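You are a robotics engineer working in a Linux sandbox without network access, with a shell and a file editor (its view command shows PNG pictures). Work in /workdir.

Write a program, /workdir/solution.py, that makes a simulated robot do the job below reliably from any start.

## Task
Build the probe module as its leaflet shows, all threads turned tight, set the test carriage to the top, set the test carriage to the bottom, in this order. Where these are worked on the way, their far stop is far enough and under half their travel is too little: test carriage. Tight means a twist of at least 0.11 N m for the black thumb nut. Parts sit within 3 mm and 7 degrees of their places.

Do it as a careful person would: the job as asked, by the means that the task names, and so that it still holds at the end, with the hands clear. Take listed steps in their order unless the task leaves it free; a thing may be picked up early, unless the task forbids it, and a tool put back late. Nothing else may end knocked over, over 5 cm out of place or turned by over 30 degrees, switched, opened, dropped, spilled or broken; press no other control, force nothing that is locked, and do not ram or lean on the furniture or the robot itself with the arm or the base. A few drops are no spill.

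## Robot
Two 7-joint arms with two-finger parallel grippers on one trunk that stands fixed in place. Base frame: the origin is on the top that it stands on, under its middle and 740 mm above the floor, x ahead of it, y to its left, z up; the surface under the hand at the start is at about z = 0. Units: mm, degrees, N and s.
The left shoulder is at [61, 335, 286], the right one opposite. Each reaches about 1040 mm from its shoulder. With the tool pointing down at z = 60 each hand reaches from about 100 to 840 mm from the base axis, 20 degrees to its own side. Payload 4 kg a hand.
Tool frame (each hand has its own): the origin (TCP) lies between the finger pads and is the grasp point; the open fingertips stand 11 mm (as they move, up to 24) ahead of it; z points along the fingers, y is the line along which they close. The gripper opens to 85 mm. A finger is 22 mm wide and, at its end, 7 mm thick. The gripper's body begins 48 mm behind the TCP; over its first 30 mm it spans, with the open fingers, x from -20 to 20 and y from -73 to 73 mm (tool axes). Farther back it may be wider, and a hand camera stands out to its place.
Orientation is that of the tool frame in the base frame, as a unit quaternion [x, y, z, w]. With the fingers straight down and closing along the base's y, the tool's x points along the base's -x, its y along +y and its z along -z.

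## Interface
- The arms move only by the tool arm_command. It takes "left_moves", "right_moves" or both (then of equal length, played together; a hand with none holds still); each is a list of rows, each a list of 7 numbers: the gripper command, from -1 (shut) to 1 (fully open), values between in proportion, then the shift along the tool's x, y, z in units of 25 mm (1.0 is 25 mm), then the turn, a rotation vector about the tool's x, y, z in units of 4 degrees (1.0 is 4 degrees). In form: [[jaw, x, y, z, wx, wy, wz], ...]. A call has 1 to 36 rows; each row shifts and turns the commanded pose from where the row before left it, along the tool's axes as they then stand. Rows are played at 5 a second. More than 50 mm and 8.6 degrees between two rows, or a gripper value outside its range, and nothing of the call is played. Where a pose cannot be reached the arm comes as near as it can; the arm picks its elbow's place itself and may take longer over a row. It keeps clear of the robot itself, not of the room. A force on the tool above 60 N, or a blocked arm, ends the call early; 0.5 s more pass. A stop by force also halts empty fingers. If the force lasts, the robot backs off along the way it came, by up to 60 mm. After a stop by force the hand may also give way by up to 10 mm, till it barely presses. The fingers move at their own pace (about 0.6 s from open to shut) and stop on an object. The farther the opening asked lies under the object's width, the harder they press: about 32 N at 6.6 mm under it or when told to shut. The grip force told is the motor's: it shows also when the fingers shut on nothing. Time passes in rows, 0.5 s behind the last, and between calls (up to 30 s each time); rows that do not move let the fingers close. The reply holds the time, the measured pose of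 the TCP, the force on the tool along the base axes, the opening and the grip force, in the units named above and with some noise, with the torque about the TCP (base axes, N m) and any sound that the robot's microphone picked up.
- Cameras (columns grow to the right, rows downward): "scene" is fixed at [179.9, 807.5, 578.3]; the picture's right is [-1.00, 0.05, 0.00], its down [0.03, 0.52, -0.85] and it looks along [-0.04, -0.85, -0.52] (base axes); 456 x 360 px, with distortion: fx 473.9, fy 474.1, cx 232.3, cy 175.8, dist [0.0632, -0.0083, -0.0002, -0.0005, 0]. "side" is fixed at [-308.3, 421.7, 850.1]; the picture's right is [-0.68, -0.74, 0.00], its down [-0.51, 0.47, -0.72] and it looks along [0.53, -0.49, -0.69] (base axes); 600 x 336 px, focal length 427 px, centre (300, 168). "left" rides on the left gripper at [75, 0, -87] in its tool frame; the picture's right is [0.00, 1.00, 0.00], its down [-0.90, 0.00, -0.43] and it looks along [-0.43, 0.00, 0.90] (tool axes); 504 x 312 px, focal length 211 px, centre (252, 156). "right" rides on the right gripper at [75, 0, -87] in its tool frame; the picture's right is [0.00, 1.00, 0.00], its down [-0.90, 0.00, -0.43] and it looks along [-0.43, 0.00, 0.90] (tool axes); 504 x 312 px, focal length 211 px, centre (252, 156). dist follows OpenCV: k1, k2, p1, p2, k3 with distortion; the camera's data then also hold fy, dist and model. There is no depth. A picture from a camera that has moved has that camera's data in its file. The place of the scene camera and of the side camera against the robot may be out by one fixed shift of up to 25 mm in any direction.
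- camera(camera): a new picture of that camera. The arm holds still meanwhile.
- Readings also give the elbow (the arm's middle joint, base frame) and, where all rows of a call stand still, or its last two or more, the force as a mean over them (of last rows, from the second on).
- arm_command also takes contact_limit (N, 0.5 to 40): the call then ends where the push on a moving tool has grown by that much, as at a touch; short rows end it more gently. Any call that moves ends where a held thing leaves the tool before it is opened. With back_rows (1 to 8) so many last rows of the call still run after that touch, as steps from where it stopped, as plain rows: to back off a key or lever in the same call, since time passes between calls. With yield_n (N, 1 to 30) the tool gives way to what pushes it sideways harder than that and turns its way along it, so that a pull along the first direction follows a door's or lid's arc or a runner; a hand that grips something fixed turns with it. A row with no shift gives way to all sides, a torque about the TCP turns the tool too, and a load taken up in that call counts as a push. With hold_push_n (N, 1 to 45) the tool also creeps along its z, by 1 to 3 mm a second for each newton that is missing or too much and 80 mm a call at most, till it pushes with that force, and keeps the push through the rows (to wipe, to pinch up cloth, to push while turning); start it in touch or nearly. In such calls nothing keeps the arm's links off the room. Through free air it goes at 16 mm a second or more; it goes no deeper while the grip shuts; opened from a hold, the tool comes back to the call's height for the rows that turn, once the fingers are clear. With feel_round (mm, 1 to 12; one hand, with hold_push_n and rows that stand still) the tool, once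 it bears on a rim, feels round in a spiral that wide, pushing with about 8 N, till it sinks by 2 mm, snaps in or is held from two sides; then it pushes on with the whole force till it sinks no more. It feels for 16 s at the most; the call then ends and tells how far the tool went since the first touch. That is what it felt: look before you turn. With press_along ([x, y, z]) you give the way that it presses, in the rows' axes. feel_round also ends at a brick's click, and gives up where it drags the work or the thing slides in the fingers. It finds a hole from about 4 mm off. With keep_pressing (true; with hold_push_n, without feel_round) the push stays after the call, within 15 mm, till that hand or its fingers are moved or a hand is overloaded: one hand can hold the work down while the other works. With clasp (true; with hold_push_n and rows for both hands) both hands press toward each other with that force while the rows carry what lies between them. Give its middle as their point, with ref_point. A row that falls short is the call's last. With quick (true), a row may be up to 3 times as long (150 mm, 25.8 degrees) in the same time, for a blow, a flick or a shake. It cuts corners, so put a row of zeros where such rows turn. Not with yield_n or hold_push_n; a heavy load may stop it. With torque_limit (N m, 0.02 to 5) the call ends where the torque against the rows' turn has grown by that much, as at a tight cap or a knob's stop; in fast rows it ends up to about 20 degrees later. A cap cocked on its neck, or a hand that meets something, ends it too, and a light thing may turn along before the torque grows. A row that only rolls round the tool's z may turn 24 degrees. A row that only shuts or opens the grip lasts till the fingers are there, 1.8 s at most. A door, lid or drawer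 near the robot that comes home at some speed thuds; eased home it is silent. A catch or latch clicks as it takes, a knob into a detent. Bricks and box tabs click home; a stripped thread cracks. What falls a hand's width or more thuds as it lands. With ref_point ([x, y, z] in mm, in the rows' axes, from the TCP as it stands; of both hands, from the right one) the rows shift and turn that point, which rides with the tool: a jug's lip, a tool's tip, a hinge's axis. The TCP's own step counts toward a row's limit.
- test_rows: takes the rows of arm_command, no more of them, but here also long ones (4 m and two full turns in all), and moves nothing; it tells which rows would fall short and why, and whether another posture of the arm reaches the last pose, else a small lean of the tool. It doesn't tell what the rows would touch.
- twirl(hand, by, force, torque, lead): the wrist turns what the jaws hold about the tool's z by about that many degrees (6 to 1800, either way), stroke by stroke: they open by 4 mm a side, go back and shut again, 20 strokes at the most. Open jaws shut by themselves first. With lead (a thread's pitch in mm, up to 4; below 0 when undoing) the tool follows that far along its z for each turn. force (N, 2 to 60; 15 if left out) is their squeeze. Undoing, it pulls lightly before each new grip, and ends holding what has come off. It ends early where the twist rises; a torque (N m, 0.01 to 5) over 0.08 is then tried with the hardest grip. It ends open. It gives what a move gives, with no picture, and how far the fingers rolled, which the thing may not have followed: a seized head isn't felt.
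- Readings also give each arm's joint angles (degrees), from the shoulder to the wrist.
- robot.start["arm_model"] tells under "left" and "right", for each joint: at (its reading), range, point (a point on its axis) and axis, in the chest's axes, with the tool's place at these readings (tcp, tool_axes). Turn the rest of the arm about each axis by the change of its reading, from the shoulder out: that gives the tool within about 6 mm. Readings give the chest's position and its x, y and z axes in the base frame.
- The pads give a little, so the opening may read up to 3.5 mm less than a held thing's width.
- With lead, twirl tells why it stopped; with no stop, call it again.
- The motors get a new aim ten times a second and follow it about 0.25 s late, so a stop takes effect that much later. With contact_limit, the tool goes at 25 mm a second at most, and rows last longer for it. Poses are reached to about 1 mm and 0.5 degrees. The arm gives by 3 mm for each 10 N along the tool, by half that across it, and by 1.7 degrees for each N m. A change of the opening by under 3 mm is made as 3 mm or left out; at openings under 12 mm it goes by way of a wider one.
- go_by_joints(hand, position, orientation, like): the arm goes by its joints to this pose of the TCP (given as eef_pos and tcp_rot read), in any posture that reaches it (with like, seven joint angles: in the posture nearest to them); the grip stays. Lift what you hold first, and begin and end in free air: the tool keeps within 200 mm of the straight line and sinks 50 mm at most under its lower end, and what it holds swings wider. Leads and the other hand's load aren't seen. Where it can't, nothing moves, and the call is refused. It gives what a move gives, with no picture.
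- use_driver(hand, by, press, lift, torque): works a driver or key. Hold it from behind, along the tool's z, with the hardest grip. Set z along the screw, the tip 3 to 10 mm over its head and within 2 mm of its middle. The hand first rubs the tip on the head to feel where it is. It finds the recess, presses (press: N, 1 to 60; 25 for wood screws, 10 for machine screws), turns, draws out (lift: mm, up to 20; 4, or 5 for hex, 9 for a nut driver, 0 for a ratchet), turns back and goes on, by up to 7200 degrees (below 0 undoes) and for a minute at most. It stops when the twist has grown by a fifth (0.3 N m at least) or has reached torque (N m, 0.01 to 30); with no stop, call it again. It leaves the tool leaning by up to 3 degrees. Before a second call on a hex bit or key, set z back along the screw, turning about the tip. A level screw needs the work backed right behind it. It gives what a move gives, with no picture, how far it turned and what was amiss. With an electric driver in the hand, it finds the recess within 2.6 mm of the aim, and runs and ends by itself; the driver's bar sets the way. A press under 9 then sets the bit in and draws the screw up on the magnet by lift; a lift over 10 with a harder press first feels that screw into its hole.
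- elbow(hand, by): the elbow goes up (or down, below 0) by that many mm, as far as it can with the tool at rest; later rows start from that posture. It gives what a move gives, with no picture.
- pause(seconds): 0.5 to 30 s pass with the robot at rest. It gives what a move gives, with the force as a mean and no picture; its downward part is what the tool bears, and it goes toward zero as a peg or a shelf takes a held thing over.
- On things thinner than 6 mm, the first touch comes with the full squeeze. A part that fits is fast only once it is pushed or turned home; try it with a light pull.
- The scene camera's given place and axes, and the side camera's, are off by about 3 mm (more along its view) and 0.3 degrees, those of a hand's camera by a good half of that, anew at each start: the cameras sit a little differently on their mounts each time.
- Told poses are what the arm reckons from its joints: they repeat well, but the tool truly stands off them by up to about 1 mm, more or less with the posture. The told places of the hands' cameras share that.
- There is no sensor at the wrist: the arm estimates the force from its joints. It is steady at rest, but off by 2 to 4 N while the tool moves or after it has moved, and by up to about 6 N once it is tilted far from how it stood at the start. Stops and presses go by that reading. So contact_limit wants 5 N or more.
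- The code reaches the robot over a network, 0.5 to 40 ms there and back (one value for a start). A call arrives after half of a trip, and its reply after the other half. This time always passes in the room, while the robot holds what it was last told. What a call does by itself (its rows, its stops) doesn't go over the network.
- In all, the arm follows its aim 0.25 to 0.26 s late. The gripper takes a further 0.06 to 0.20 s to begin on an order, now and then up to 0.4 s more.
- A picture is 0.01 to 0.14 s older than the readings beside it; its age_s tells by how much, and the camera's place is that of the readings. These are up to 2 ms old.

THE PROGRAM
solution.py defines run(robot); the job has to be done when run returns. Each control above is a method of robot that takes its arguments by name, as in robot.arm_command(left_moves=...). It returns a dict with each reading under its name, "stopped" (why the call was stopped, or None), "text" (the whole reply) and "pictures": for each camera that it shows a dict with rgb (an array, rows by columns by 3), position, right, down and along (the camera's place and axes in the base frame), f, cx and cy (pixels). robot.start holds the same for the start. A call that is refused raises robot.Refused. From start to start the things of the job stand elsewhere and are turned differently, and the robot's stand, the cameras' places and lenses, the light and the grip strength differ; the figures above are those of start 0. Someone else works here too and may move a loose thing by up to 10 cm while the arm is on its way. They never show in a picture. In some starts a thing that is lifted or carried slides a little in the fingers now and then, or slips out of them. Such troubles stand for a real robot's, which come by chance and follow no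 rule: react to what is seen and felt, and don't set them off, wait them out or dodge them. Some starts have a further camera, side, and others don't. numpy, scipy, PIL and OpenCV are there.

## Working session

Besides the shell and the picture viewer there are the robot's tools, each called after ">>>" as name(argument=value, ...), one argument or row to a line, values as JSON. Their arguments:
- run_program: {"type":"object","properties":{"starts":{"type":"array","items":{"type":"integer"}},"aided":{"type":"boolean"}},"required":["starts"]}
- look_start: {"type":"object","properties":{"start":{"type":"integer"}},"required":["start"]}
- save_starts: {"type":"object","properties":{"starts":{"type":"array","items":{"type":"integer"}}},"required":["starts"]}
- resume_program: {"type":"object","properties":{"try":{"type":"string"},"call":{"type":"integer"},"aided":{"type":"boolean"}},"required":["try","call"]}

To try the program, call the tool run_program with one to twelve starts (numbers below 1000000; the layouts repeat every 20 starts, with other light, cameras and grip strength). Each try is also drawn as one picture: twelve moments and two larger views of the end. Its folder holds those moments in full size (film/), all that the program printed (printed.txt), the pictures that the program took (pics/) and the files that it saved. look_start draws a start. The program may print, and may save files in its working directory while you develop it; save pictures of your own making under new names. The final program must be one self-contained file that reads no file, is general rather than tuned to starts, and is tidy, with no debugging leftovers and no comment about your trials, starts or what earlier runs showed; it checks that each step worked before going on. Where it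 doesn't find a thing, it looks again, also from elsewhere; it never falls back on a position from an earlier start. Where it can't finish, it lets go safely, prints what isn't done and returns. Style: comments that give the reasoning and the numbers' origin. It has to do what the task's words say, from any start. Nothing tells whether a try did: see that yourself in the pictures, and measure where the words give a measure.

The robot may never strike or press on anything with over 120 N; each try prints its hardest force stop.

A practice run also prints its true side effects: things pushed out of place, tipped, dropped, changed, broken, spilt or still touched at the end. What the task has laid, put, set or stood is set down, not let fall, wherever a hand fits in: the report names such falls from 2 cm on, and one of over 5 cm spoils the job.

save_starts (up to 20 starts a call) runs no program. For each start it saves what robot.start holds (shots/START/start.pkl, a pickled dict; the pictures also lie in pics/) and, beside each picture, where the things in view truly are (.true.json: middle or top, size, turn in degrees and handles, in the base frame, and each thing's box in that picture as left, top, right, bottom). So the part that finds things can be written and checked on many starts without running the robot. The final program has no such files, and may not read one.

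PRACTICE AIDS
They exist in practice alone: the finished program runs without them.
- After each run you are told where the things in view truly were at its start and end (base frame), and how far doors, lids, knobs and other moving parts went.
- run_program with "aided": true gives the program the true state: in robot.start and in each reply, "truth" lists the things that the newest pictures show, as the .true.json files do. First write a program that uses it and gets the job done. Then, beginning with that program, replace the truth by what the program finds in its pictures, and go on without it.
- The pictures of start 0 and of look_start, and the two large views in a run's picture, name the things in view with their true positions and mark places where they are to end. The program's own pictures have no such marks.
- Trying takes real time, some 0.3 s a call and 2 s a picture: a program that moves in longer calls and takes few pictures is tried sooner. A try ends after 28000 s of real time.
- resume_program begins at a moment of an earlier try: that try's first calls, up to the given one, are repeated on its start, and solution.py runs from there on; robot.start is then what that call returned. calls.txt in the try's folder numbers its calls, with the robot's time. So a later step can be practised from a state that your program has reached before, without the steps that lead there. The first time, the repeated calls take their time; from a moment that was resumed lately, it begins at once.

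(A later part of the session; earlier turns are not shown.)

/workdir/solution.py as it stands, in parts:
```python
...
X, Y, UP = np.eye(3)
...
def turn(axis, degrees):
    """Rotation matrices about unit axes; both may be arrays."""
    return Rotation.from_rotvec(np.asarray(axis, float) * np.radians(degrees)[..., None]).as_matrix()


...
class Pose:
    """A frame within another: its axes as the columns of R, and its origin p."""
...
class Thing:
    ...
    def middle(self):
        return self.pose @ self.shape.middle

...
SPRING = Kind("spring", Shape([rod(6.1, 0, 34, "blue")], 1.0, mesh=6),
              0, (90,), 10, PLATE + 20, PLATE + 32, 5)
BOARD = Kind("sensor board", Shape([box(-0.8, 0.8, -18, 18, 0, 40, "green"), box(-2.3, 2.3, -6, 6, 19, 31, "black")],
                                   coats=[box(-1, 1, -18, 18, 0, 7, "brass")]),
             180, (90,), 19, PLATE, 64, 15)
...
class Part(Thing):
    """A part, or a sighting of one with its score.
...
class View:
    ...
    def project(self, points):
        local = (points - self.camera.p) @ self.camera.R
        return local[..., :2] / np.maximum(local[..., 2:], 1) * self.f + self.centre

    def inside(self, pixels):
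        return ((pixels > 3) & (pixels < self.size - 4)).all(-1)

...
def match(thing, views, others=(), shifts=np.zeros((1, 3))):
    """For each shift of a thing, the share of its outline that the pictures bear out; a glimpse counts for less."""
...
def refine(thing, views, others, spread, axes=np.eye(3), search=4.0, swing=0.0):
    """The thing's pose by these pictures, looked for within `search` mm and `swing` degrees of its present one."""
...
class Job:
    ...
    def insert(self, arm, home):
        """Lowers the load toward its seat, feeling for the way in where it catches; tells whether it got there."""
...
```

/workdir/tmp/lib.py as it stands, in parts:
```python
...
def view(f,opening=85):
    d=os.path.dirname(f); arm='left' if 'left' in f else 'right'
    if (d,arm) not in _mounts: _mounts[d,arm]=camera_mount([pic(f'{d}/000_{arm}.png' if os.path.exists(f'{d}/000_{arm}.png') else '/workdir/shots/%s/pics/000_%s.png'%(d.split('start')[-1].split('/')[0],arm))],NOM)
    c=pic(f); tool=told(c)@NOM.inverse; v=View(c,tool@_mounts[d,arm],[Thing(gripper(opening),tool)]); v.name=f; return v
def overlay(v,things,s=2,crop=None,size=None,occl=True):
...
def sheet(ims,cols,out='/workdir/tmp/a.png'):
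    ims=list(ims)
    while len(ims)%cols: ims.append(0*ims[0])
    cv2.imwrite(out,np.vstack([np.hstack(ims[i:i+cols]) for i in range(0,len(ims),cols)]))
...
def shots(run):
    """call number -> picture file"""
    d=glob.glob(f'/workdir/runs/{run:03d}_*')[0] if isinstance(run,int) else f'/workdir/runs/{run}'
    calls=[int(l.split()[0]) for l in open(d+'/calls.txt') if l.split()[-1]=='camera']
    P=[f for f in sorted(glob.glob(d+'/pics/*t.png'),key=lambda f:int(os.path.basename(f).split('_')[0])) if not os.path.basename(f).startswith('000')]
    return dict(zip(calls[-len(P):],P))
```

View /workdir/tmp/cs_060_start107.png

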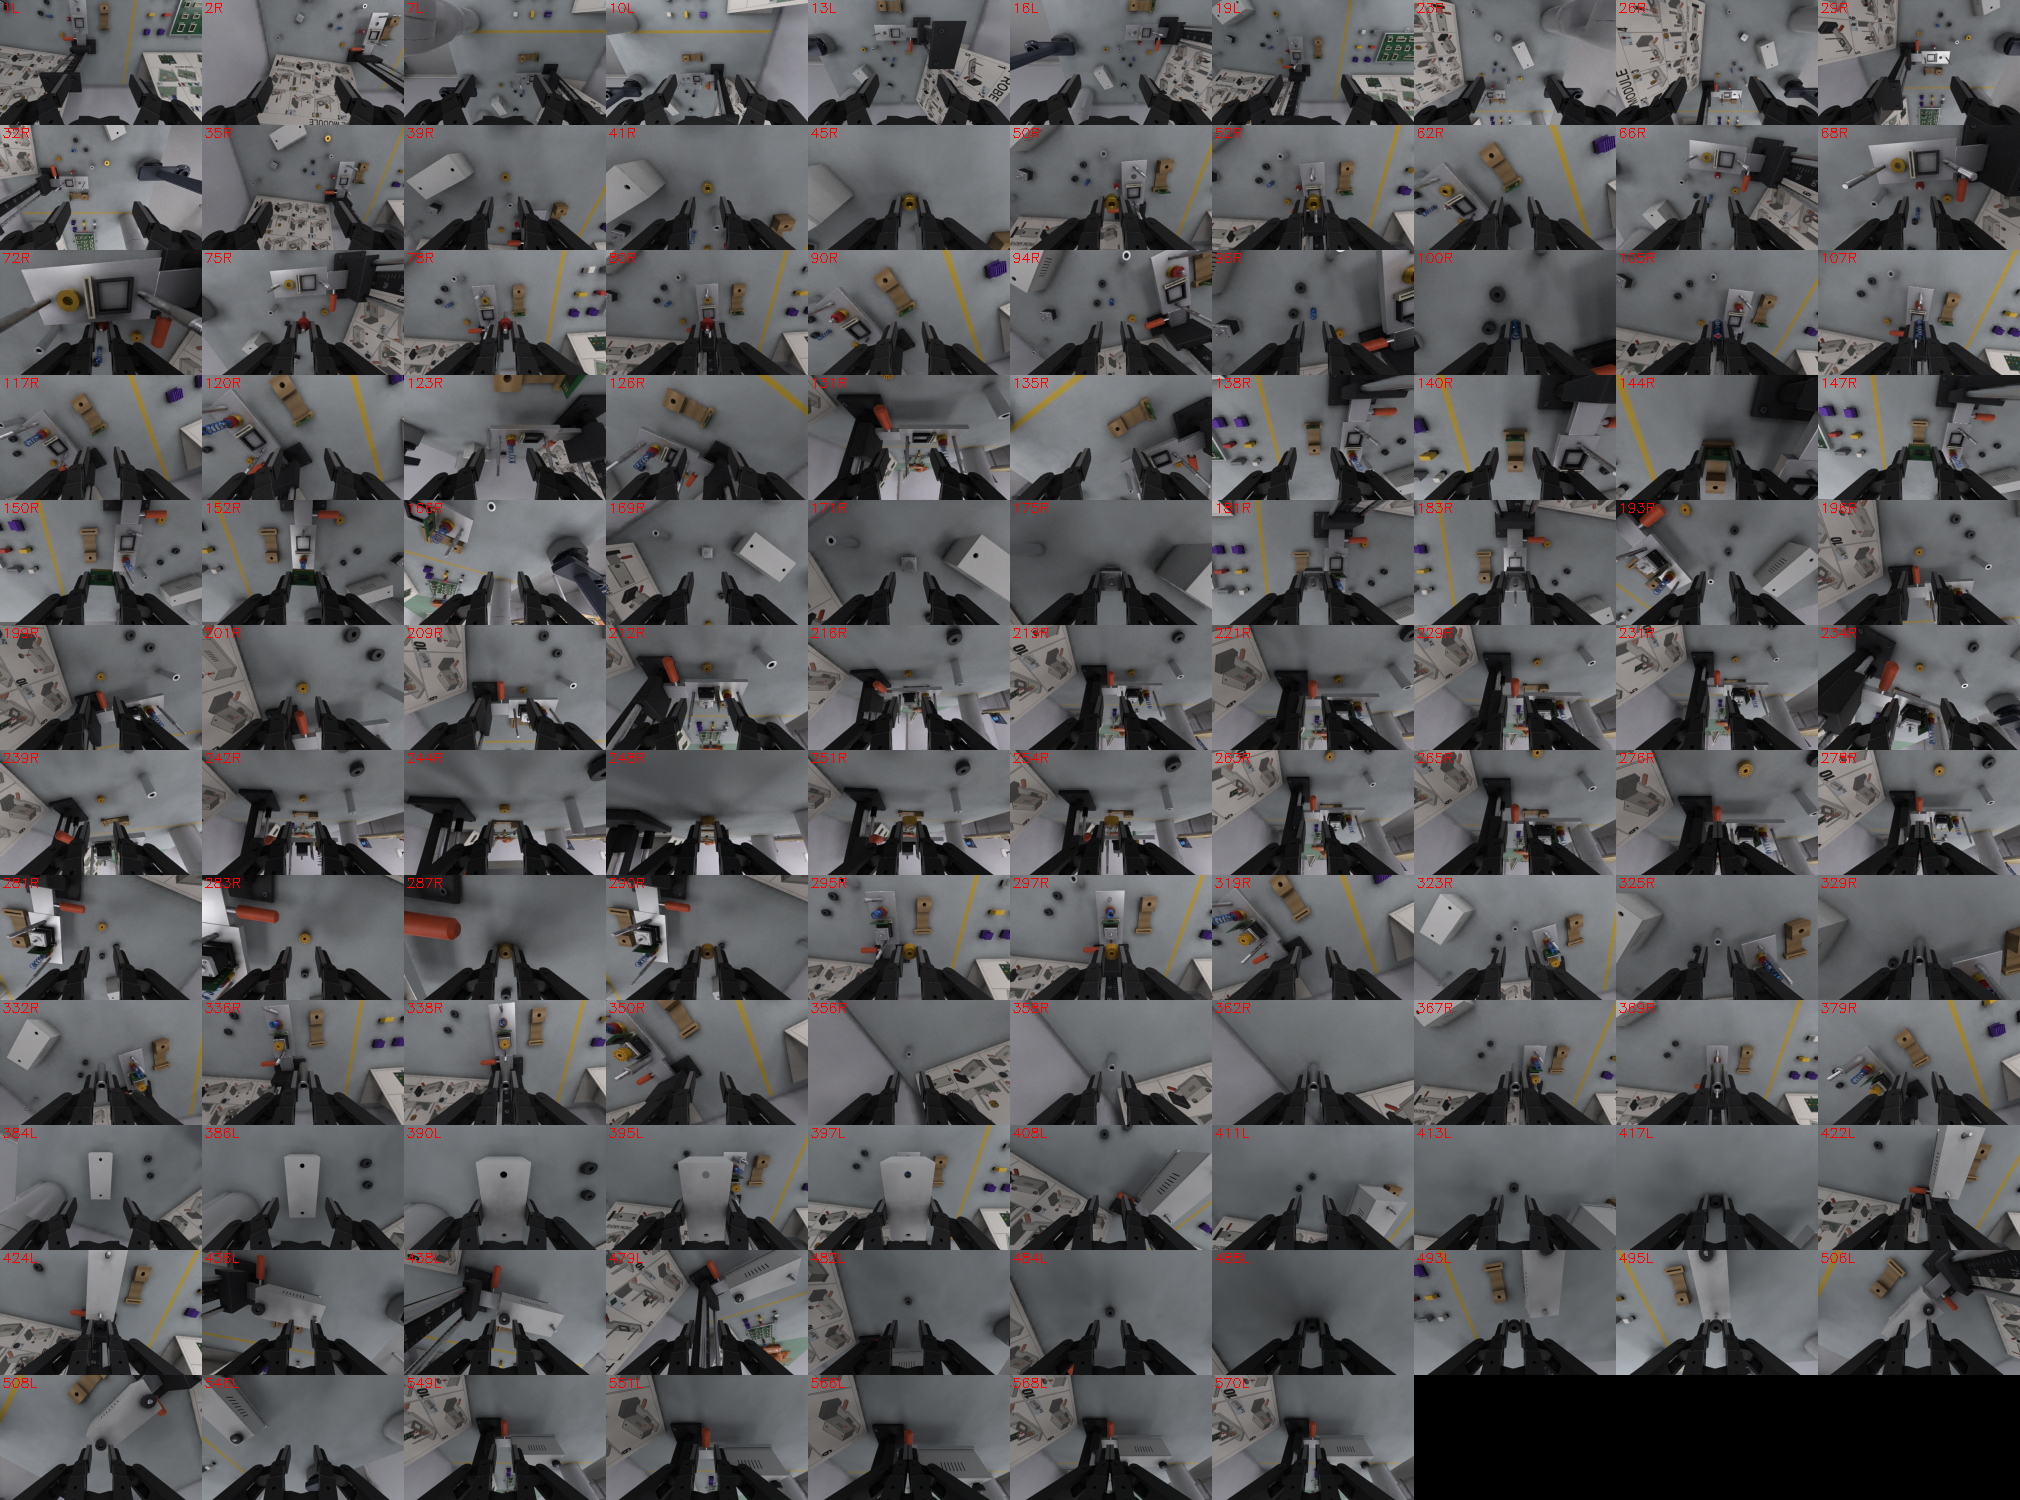

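View /workdir/tmp/cs_058_start102.png

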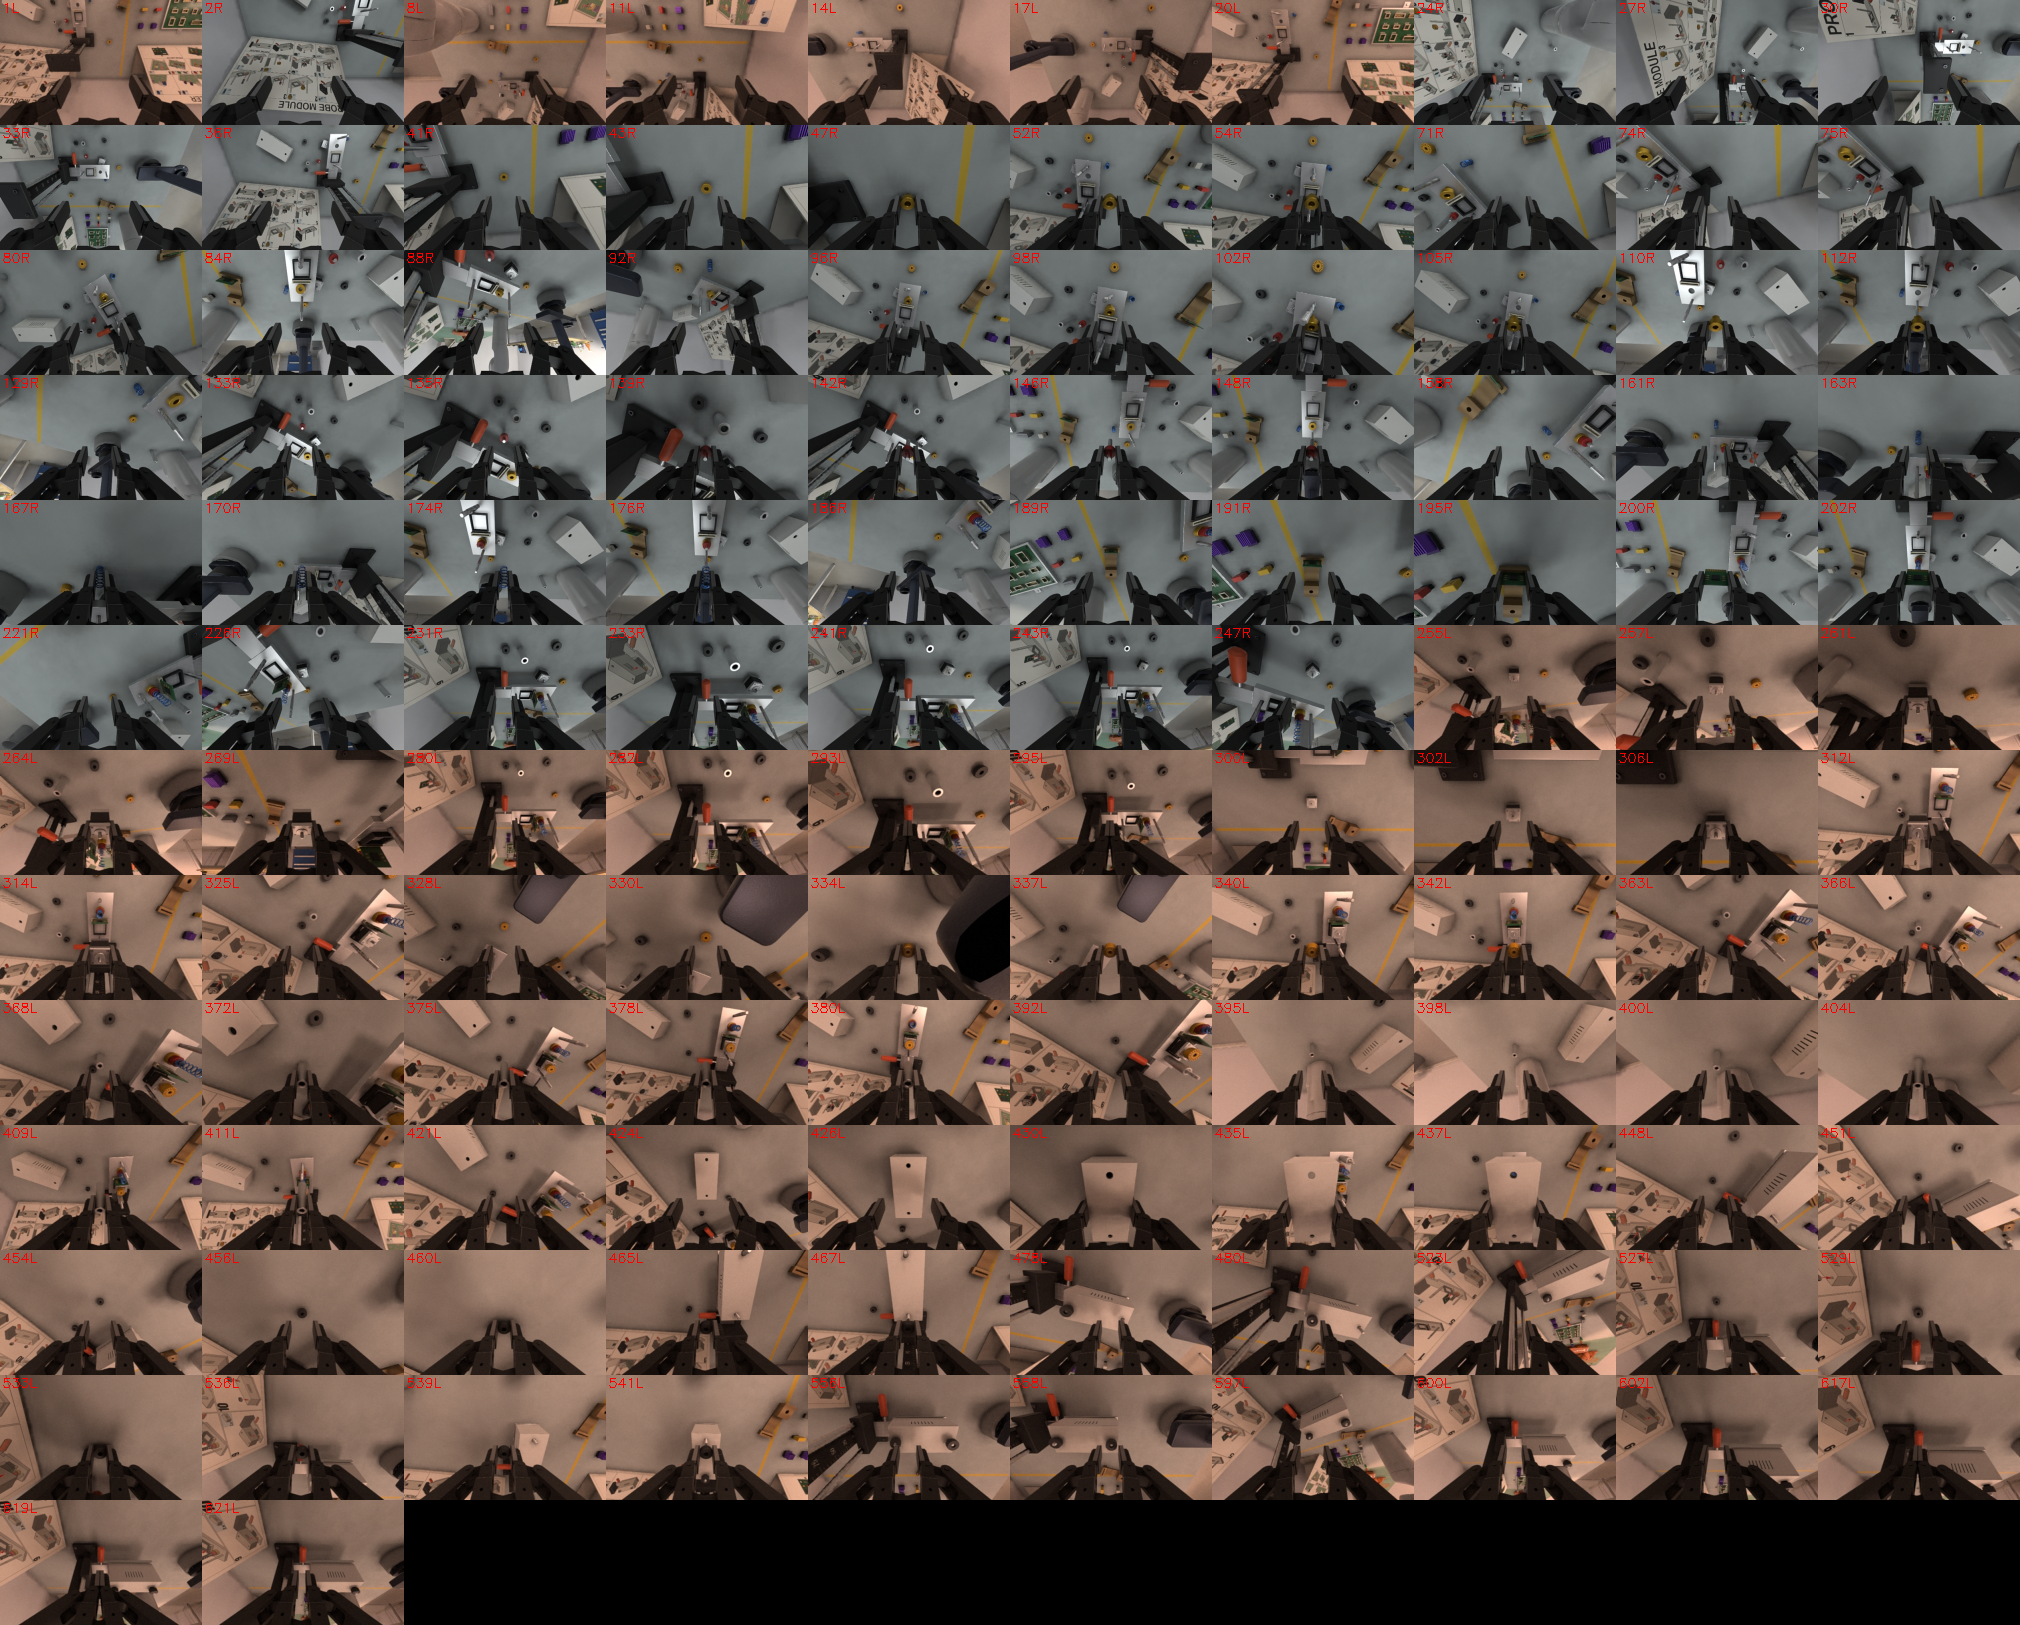

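```bash
cd /workdir; export OMP_NUM_THREADS=1; grep -n "^def \|^class \|    def " solution.py | sed -n 1,200p; cat > tmp/cs2.py <<'E'
import sys; sys.path.insert(0,'/workdir/tmp')
from lib import *
S=shots('058_start102')
ims=[]
for c in (54,71,74,80,84,88,98,102,105,112,129,135):
    im=cv2.imread(S[c]); im=(255*(im/255.)**.7).astype(np.uint8); cv2.putText(im,str(c),(2,16),0,.6,(0,0,255),2); ims.append(im)
sheet(ims,4)
E
python tmp/cs2.py; sed -n 52,132p runs/058_start102/calls.txt | tr '\n' ';'
```

```text
20:def unit(v):
25:def turn(axis, degrees):
30:def pointing(yaw, pitch=0.0, roll=0.0):
35:def wrap(degrees, period=360.0):
40:def angle(a, b):
44:def bearing(v):
48:def lattice(*ticks):
53:class Pose:
56:    def __init__(self, p=(0.0, 0.0, 0.0), R=np.eye(3)):
59:    def __matmul__(self, other):
65:    def inverse(self):
69:    def z(self):
73:    def yaw(self):
78:    def tilt(self):
81:    def shifted(self, by):
84:    def turned(self, degrees):
88:    def way_to(self, other, shift, degrees):
98:def box(x0, x1, y0, y1, z0, z1, paint=None, well=None, axes=np.eye(3)):
104:def rod(radius, z0, z1, paint=None, at=(0.0, 0.0), bore=None, axes=np.eye(3)):
110:def stroke(a, b, spacing):
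117:def ring(radius, z, spacing, at=(0.0, 0.0)):
124:def joined(pieces):
128:class Shape:
135:    def __init__(self, solids, spacing=1.5, marks=(), mesh=0.0, coats=()):
148:    def kernels(self):
157:    def paints(self, eye):
163:    def edges(solids, spacing):
179:    def outline(self, eye):
192:    def hit(self, eye, points, grow=-0.1):
211:    def distance(self, points, enough=1e6):
227:class Thing:
230:    def __init__(self, shape, pose=None):
234:    def middle(self):
238:    def foot(self):
243:    def aloft(self):
248:    def leeway(self):
252:    def distance(self, points):
256:def clearance(shape, poses, things, enough=16.0):
277:class Chain:
280:    def __init__(self, model, chest):
294:    def forward(self, q):
307:    def settle(self, q, p, R, rounds=4):
322:    def postures(self, p, R, swivel):
338:        def between(a, b, about):
448:def width(kind, grip=None):
455:def resting(kind, tipped=0):
462:class Part(Thing):
469:    def __init__(self, kind, pose, score=0.0, traced=False):
474:    def leeway(self):
481:    def lying(self):
485:    def in_holder(self):
489:    def top(self):
492:    def overlaps(self, other):
502:def fingertip(opening):
508:def gripper(opening):
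525:def finger_edges():
534:def in_sight(eye, points, things):
552:class View:
555:    def __init__(self, picture, camera, own=()):
562:    def suited_to(self, thing):
570:    def project(self, points):
574:    def inside(self, pixels):
577:    def shows(self, points, others=()):
583:    def read(self, layer, points, others=()):
588:    def edges(self, points, ways):
595:    def outline(self, thing, others=()):
605:    def gradient(self):
610:    def faint(self):
616:    def grain(self):
623:    def rays(self):
629:    def level_grain(self):
638:    def agreement(self, edges, shifts, grain=None):
644:    def offsets(self, edges, reach):
661:def disc(radius):
665:def sample(image, pixels, how=cv2.INTER_LINEAR):
669:def fit(pose, edges_at, views, spread, axes=np.eye(3), reaches=(3, 2, 1.5, 1.5)):
697:def camera_mount(pictures, nominal):
710:def match(thing, views, others=(), shifts=np.zeros((1, 3))):
723:def evenness(thing, views, others):
738:def refine(thing, views, others, spread, axes=np.eye(3), search=4.0, swing=0.0):
763:def ramp(value, none, full):
767:class Cues:
770:    def __init__(self, view, things, floor=0.0):
783:    def likeness(self, cue, where=...):
797:    def crisp(self):
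802:    def layer(self, cue):
809:def votes(cues, probes, step, size):
823:def probes_from_above(shape, pose):
834:def grid_step(shape):
838:def guesses(cues, shape, rest, yaws, area, count, others):
860:def paint_share(thing, cues, others):
872:def crispness(thing, cues, others):
878:def exposure(thing, view, others):
884:def framed(thing, view):
889:def shows_plainly(view, thing, others):
895:def appraise(thing, cues, others, search, swing):
911:def evidence(part, views, others):
937:def turn_if_reversed(part, cues, others, margin=1.0):
951:def tumbles(kind, step):
963:def wild_guesses(cues, kind, spot, others, count):
1002:def mirage(part, other, cues):
1004:    def apart(a, b):
1012:def square(middle, half):
1016:def support(point, things, height=30.0):
1028:class Bench:
1031:    def __init__(self, robot_things):
1038:    def find_stand(self, views):
1040:        def best(shape, yaws, area, others):
1060:    def steady(self):
1065:    def raised(self):
1068:    def move_carriage(self, pose):
1074:    def follow_carriage(self, views):
1081:        def fit_about(height, leeway):
1095:    def by_carriage(self, part):
1099:    def seated_at(self, kind, x):
1103:    def seat(self, part, x):
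1110:    def wanted(self, kind):
1117:    def loose(self):
1128:    def things(self, *but):
1131:    def best(self, kind):
1134:    def update(self, views, area, sought=None):
1139:        def in_view(part):
1157:    def in_doubt(self, part):
1161:    def trace(self, kind, views, spot):
1169:    def find_fallen(self, fallen, views, spot):
1210:    def confirm(self, part, views):
1224:    def credit(self, part):
1228:    def proposals(self, kind, tipped, cues, area, others):
1241:    def weigh(self, parts, cues, others):
1272:class Trouble(Exception):
1276:class Dropped(Trouble):
1279:    def __init__(self, part):
1284:class Refused(Trouble):
1288:class Blocked(Trouble):
1292:class Lost(Trouble):
1296:class Link:
1299:    def __init__(self, robot):
1302:    def call(self, control, **arguments):
1310:class Arm:
1315:    def __init__(self, link, name):
1329:    def reading(self, what):
1333:    def pose(self):
1337:    def joints(self):
1341:    def force(self):
1345:    def opening(self):
1349:    def hand(self):
1353:    def told(picture):
1359:    def load(self):
1363:    def look(self):
1371:    def play(self, poses, rest=1, **options):
1387:    def call(self, control, **arguments):
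1400:    def slide(self, *stations, pace=FAST):
1416:    def feel_to(self, *legs, limit=8):
1423:    def press(self, force, rows=5, **options):
1430:    def ease(self):
1435:    def go(self, pose, posture):
1443:    def swing(self, goal):
1453:    def set_opening(self, opening):
1457:    def limbs(self, postures):
1465:    def as_things(self):
1483:def limb_gaps(arm, postures, things):
1493:def reach(arm, routes, things):
1502:    def strain_in(q, error):
1525:def hand_gaps(shape, poses, things, load=None, floor=0.0):
1533:def gaps(arm, postures, things):
1539:def way_is_clear(arm, a, b, things):
1549:def travel(arm, goal, things):
1588:def along(route):
1593:def cheapest(options, arms, things, further=None):
1629:def grasps(part, tipped, lows, pitches, asides):
1667:def cover_grasps(cover, tipped):
1683:def too_deep(part, tool):
1689:def back(pose, by):
1693:def way_out(part, tool, things):
1722:class Job:
1723:    def __init__(self, robot):
1734:    def other(self, arm):
1737:    def back_off(self, arm, things):
1750:    def travel(self, arm, posture, things):
1762:    def park(self, arm, things):
1767:    def begin(self, plan, things=None):
1782:    def is_at(plan):
1785:    def tried(self, tool):
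1791:    def survey(self):
1812:    def view_of(self, spot, things, earlier=()):
1835:    def inspect(self, spot, sought=None):
1839:    def views_about(self, spot):
1847:    def look_under(self, fallen):
1859:    def look_again(self, part):
1865:    def locate(self, kind):
1895:    def place_options(self, kind, grip, x):
1908:    def plan_place(self, arm, kind, grip, x, things):
1911:    def plan_aside(self, arm, kind, grip, tipped, things, near, count, further=None):
1938:    def plan_pick(self, part, x):
1947:        def attempt(tipped, ways, onward):
1953:            def further(arm, plan):
1993:    def fetch(self, kind, x):
2033:    def make_room(self, part, attempt):
2044:    def clear_about(self, spot, *but):
2056:    def move_aside(self, part):
52 139.8 s camera;53 141.0 s arm_command;54 141.0 s camera;55 142.0 s arm_command;56 147.5 s arm_command;57 150.0 s arm_command;58 162.4 s arm_command;59 163.1 s go_by_joints;60 163.8 s arm_command;61 171.9 s arm_command;62 172.7 s go_by_joints;63 173.4 s arm_command;64 174.9 s arm_command;65 175.7 s go_by_joints;66 176.4 s arm_command;67 177.6 s arm_command;68 179.7 s arm_command;69 182.4 s go_by_joints;70 183.5 s arm_command;71 183.6 s camera;72 185.8 s go_by_joints;73 186.7 s arm_command;74 186.7 s camera;75 186.8 s camera;76 187.8 s arm_command;77 189.1 s go_by_joints;78 191.3 s go_by_joints;79 192.6 s arm_command;80 192.7 s camera;81 196.1 s go_by_joints;82 200.9 s go_by_joints;83 201.9 s arm_command;84 201.9 s camera;85 203.7 s go_by_joints;86 205.1 s go_by_joints;87 206.1 s arm_command;88 206.1 s camera;89 209.1 s go_by_joints;90 211.6 s go_by_joints;91 212.6 s arm_command;92 212.6 s camera;93 225.3 s arm_command;94 231.7 s go_by_joints;95 232.6 s arm_command;96 232.7 s camera;97 235.8 s arm_command;98 235.9 s camera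;99 237.1 s arm_command;100 239.6 s arm_command;101 240.9 s arm_command;102 241.0 s camera;103 244.1 s arm_command;104 245.3 s arm_command;105 245.3 s camera;106 248.9 s go_by_joints;107 252.1 s go_by_joints;108 256.2 s go_by_joints;109 257.1 s arm_command;110 257.1 s camera;111 258.3 s arm_command;112 258.3 s camera;113 259.3 s arm_command;114 264.9 s arm_command;115 267.4 s arm_command;116 273.8 s arm_command;117 274.5 s go_by_joints;118 275.2 s arm_command;119 281.6 s arm_command;120 282.3 s go_by_joints;121 283.0 s arm_command;122 284.6 s arm_command;123 285.3 s go_by_joints;124 286.0 s arm_command;125 287.2 s arm_command;126 289.5 s arm_command;127 291.2 s go_by_joints;128 292.3 s arm_command;129 292.3 s camera;130 296.1 s go_by_joints;131 298.9 s go_by_joints;132 300.0 s arm_command;
```

View /workdir/tmp/a.png

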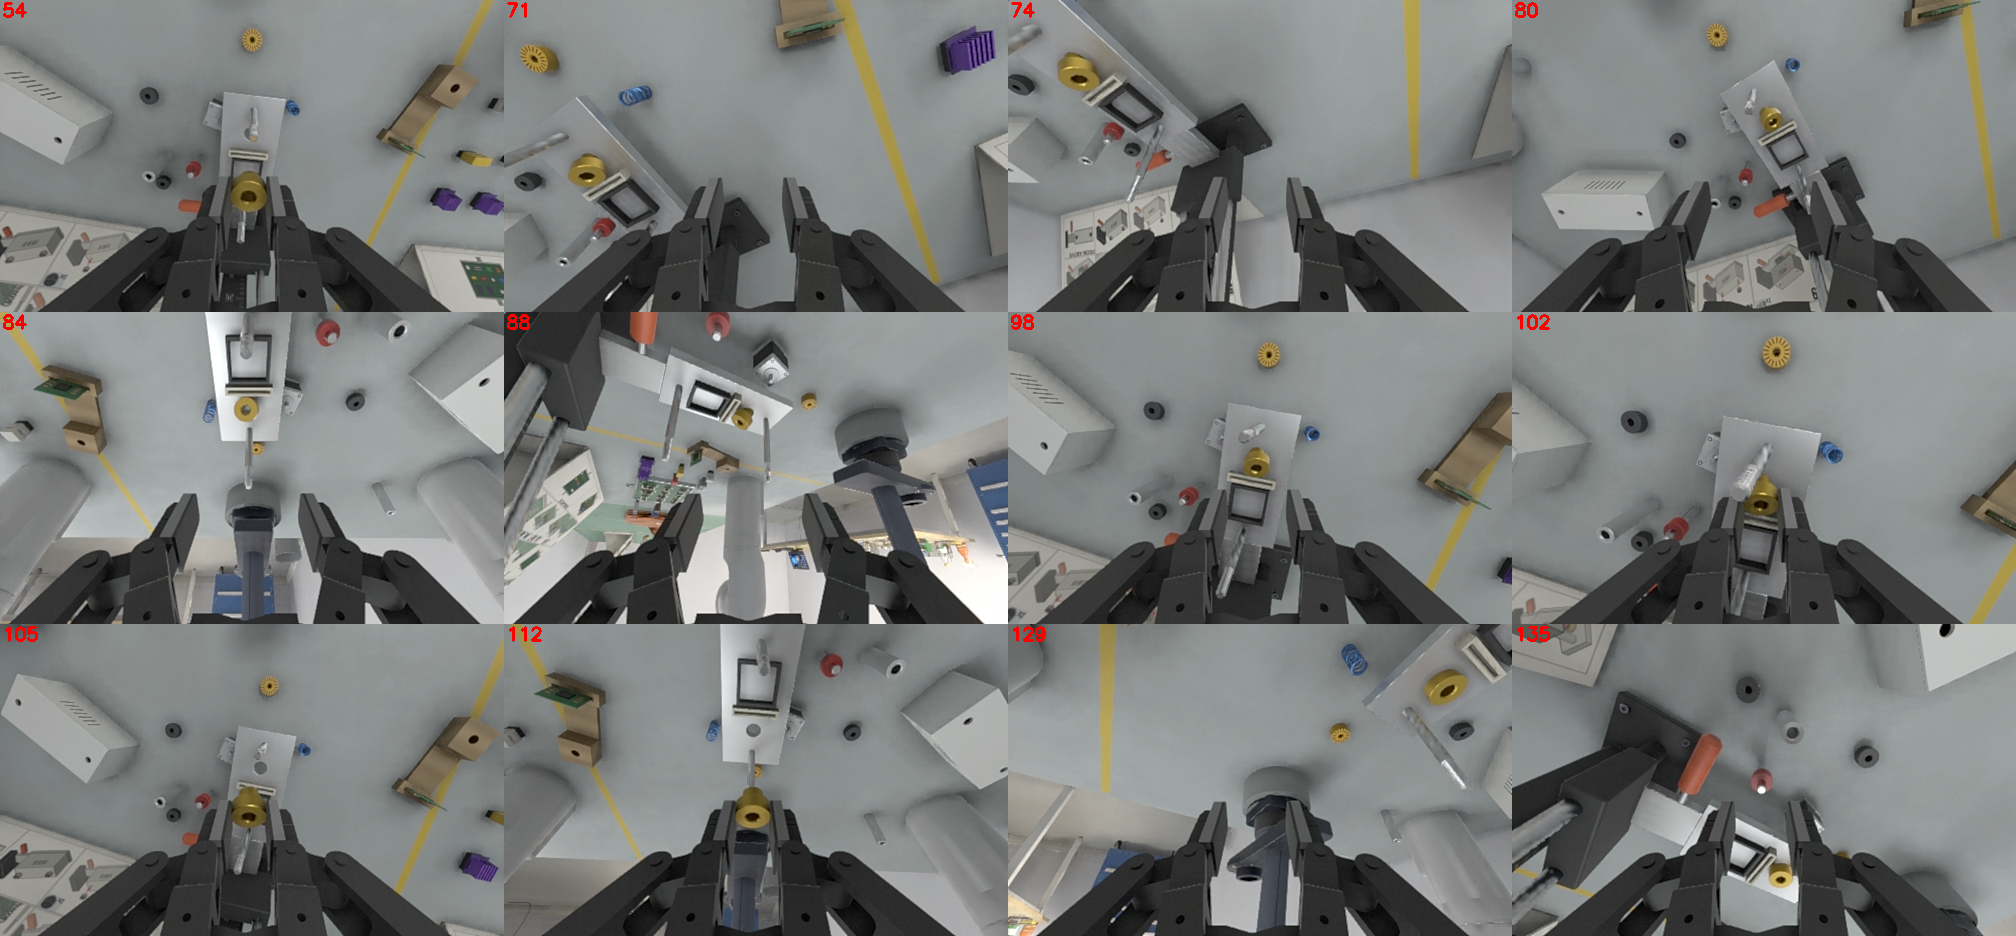

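```bash
cd /workdir; export OMP_NUM_THREADS=1; cat > tmp/cs3.py <<'E'
import sys; sys.path.insert(0,'/workdir/tmp')
from lib import *
ims=[]
S=shots('060_start107')
def around(S,lo,hi,thing,n=6):
    V=[view(f,30) for c,f in S.items() if lo<=c<=hi]
    V=[v for v in V if v.inside(v.project(thing.middle[None]))[0]]
    V.sort(key=lambda v:-match(thing,[v])[0] if hasattr(match(thing,[v]),'__len__') else -match(thing,[v]))
    return V[:n]
best=None
for yaw in (0,180):
    t=Part(BOARD,Pose([341.8,55,55],turn(UP,yaw)))
    V=around(S,319,380,t)
    m=match(t,V); print('board yaw',yaw,m)
    if best is None or np.max(m)>best[0]: best=(np.max(m),t,V)
_,t,V=best
r=refine(t,V,[],[2,2,4,2,2,2],search=5); p=r if isinstance(r,Pose) else (r[0] if isinstance(r,tuple) else t.pose)
print('board',p.p,p.tilt,p.yaw)
ims+=[overlay(v,[t],crop=t,size=300) for v in V]
S=shots('061_start108'); print(list(S))
t=Part(SPRING,Pose([321,5,75]))
V=around(S,200,340,t)
r=refine(t,V,[],[2,2,4,2,2,.01],search=5); p=r if isinstance(r,Pose) else (r[0] if isinstance(r,tuple) else t.pose)
print('spring',p.p,p.tilt,[os.path.basename(v.name) for v in V])
ims+=[overlay(v,[t],crop=t,size=300) for v in V]
sheet(ims,6)
E
python tmp/cs3.py; sed -n 738,760p solution.py
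```

```text
board yaw 0 [0.31]
board yaw 180 [0.31]
board [340.24  51.16  55.19] 0.9611727891179423 0.14441041926955614
[1, 2, 7, 10, 13, 16, 19, 23, 26, 29, 32, 35, 39, 41, 45, 52, 54, 68, 71, 73, 77, 80, 83, 85, 95, 99, 102, 105, 107, 111, 114, 117, 119, 129, 133, 135, 139, 142, 145, 147, 158, 161, 163, 167, 170, 173, 175, 189, 193, 195, 199, 206, 208, 229, 232, 234, 238, 243, 245, 257, 262, 264, 268, 273, 275, 285, 289, 291, 295, 300, 302, 313, 319, 321, 326, 330, 332, 336, 341, 343, 354, 356, 407, 414, 418, 420, 424, 427, 430, 432, 443, 445, 482, 485, 487, 501, 503, 505]
spring [322.58   3.9   74.7 ] 0.3600172158123875 ['276_right.png', '306_right.png', '237_right.png', '235_right.png', '264_right.png', '336_right.png']
def refine(thing, views, others, spread, axes=np.eye(3), search=4.0, swing=0.0):
    """The thing's pose by these pictures, looked for within `search` mm and `swing` degrees of its present one."""
    step = max(0.8, search / 6)
    shifts = lattice(*[np.arange(-search, search + 0.1, step) if s > 1 else [0] for s in spread[:3]]) @ axes.T
    turns = int(np.radians(swing) * thing.shape.radius / step / 1.5)
    tries = []
    for yaw in np.arange(-turns, turns + 1) * swing / max(turns, 1):
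        turned = turn(axes[:, 2], yaw) @ thing.pose.R
        pose = Pose(thing.middle - turned @ thing.shape.middle, turned)
        scores = match(Thing(thing.shape, pose), views, others, shifts)
        scores -= 1e-4 * (np.linalg.norm(shifts, axis=1) + abs(yaw))    # a tie goes to the smallest change
        tries.append((scores.max(), pose.shifted(shifts[scores.argmax()])))
    start = max(tries, key=lambda t: t[0])[1]
    return fit(start, lambda pose, view: view.outline(Thing(thing.shape, pose), others), views, spread, axes)


# ----------------------------------------------------------------------------- finding things

# Hue and its leeway in degrees, and the saturation from which it counts; both are taken against the bench's grey.
HUES = {"red": (4, 14, 0.25), "wood": (31, 8, 0.2), "yellow": (36.5, 6, 0.3), "brass": (43.5, 6, 0.3),
        "green": (85, 45, 0.1), "blue": (-138, 25, 0.1), "paper": (27, 35, 0.045)}
# The lightness, against the bench's, at which a grey begins to count, and at which it counts in full.
GREYS = {"black": (0.68, 0.45), "dark": (0.9, 0.55), "steel": (0.3, 0.55), "white": (1.0, 1.15)}
```

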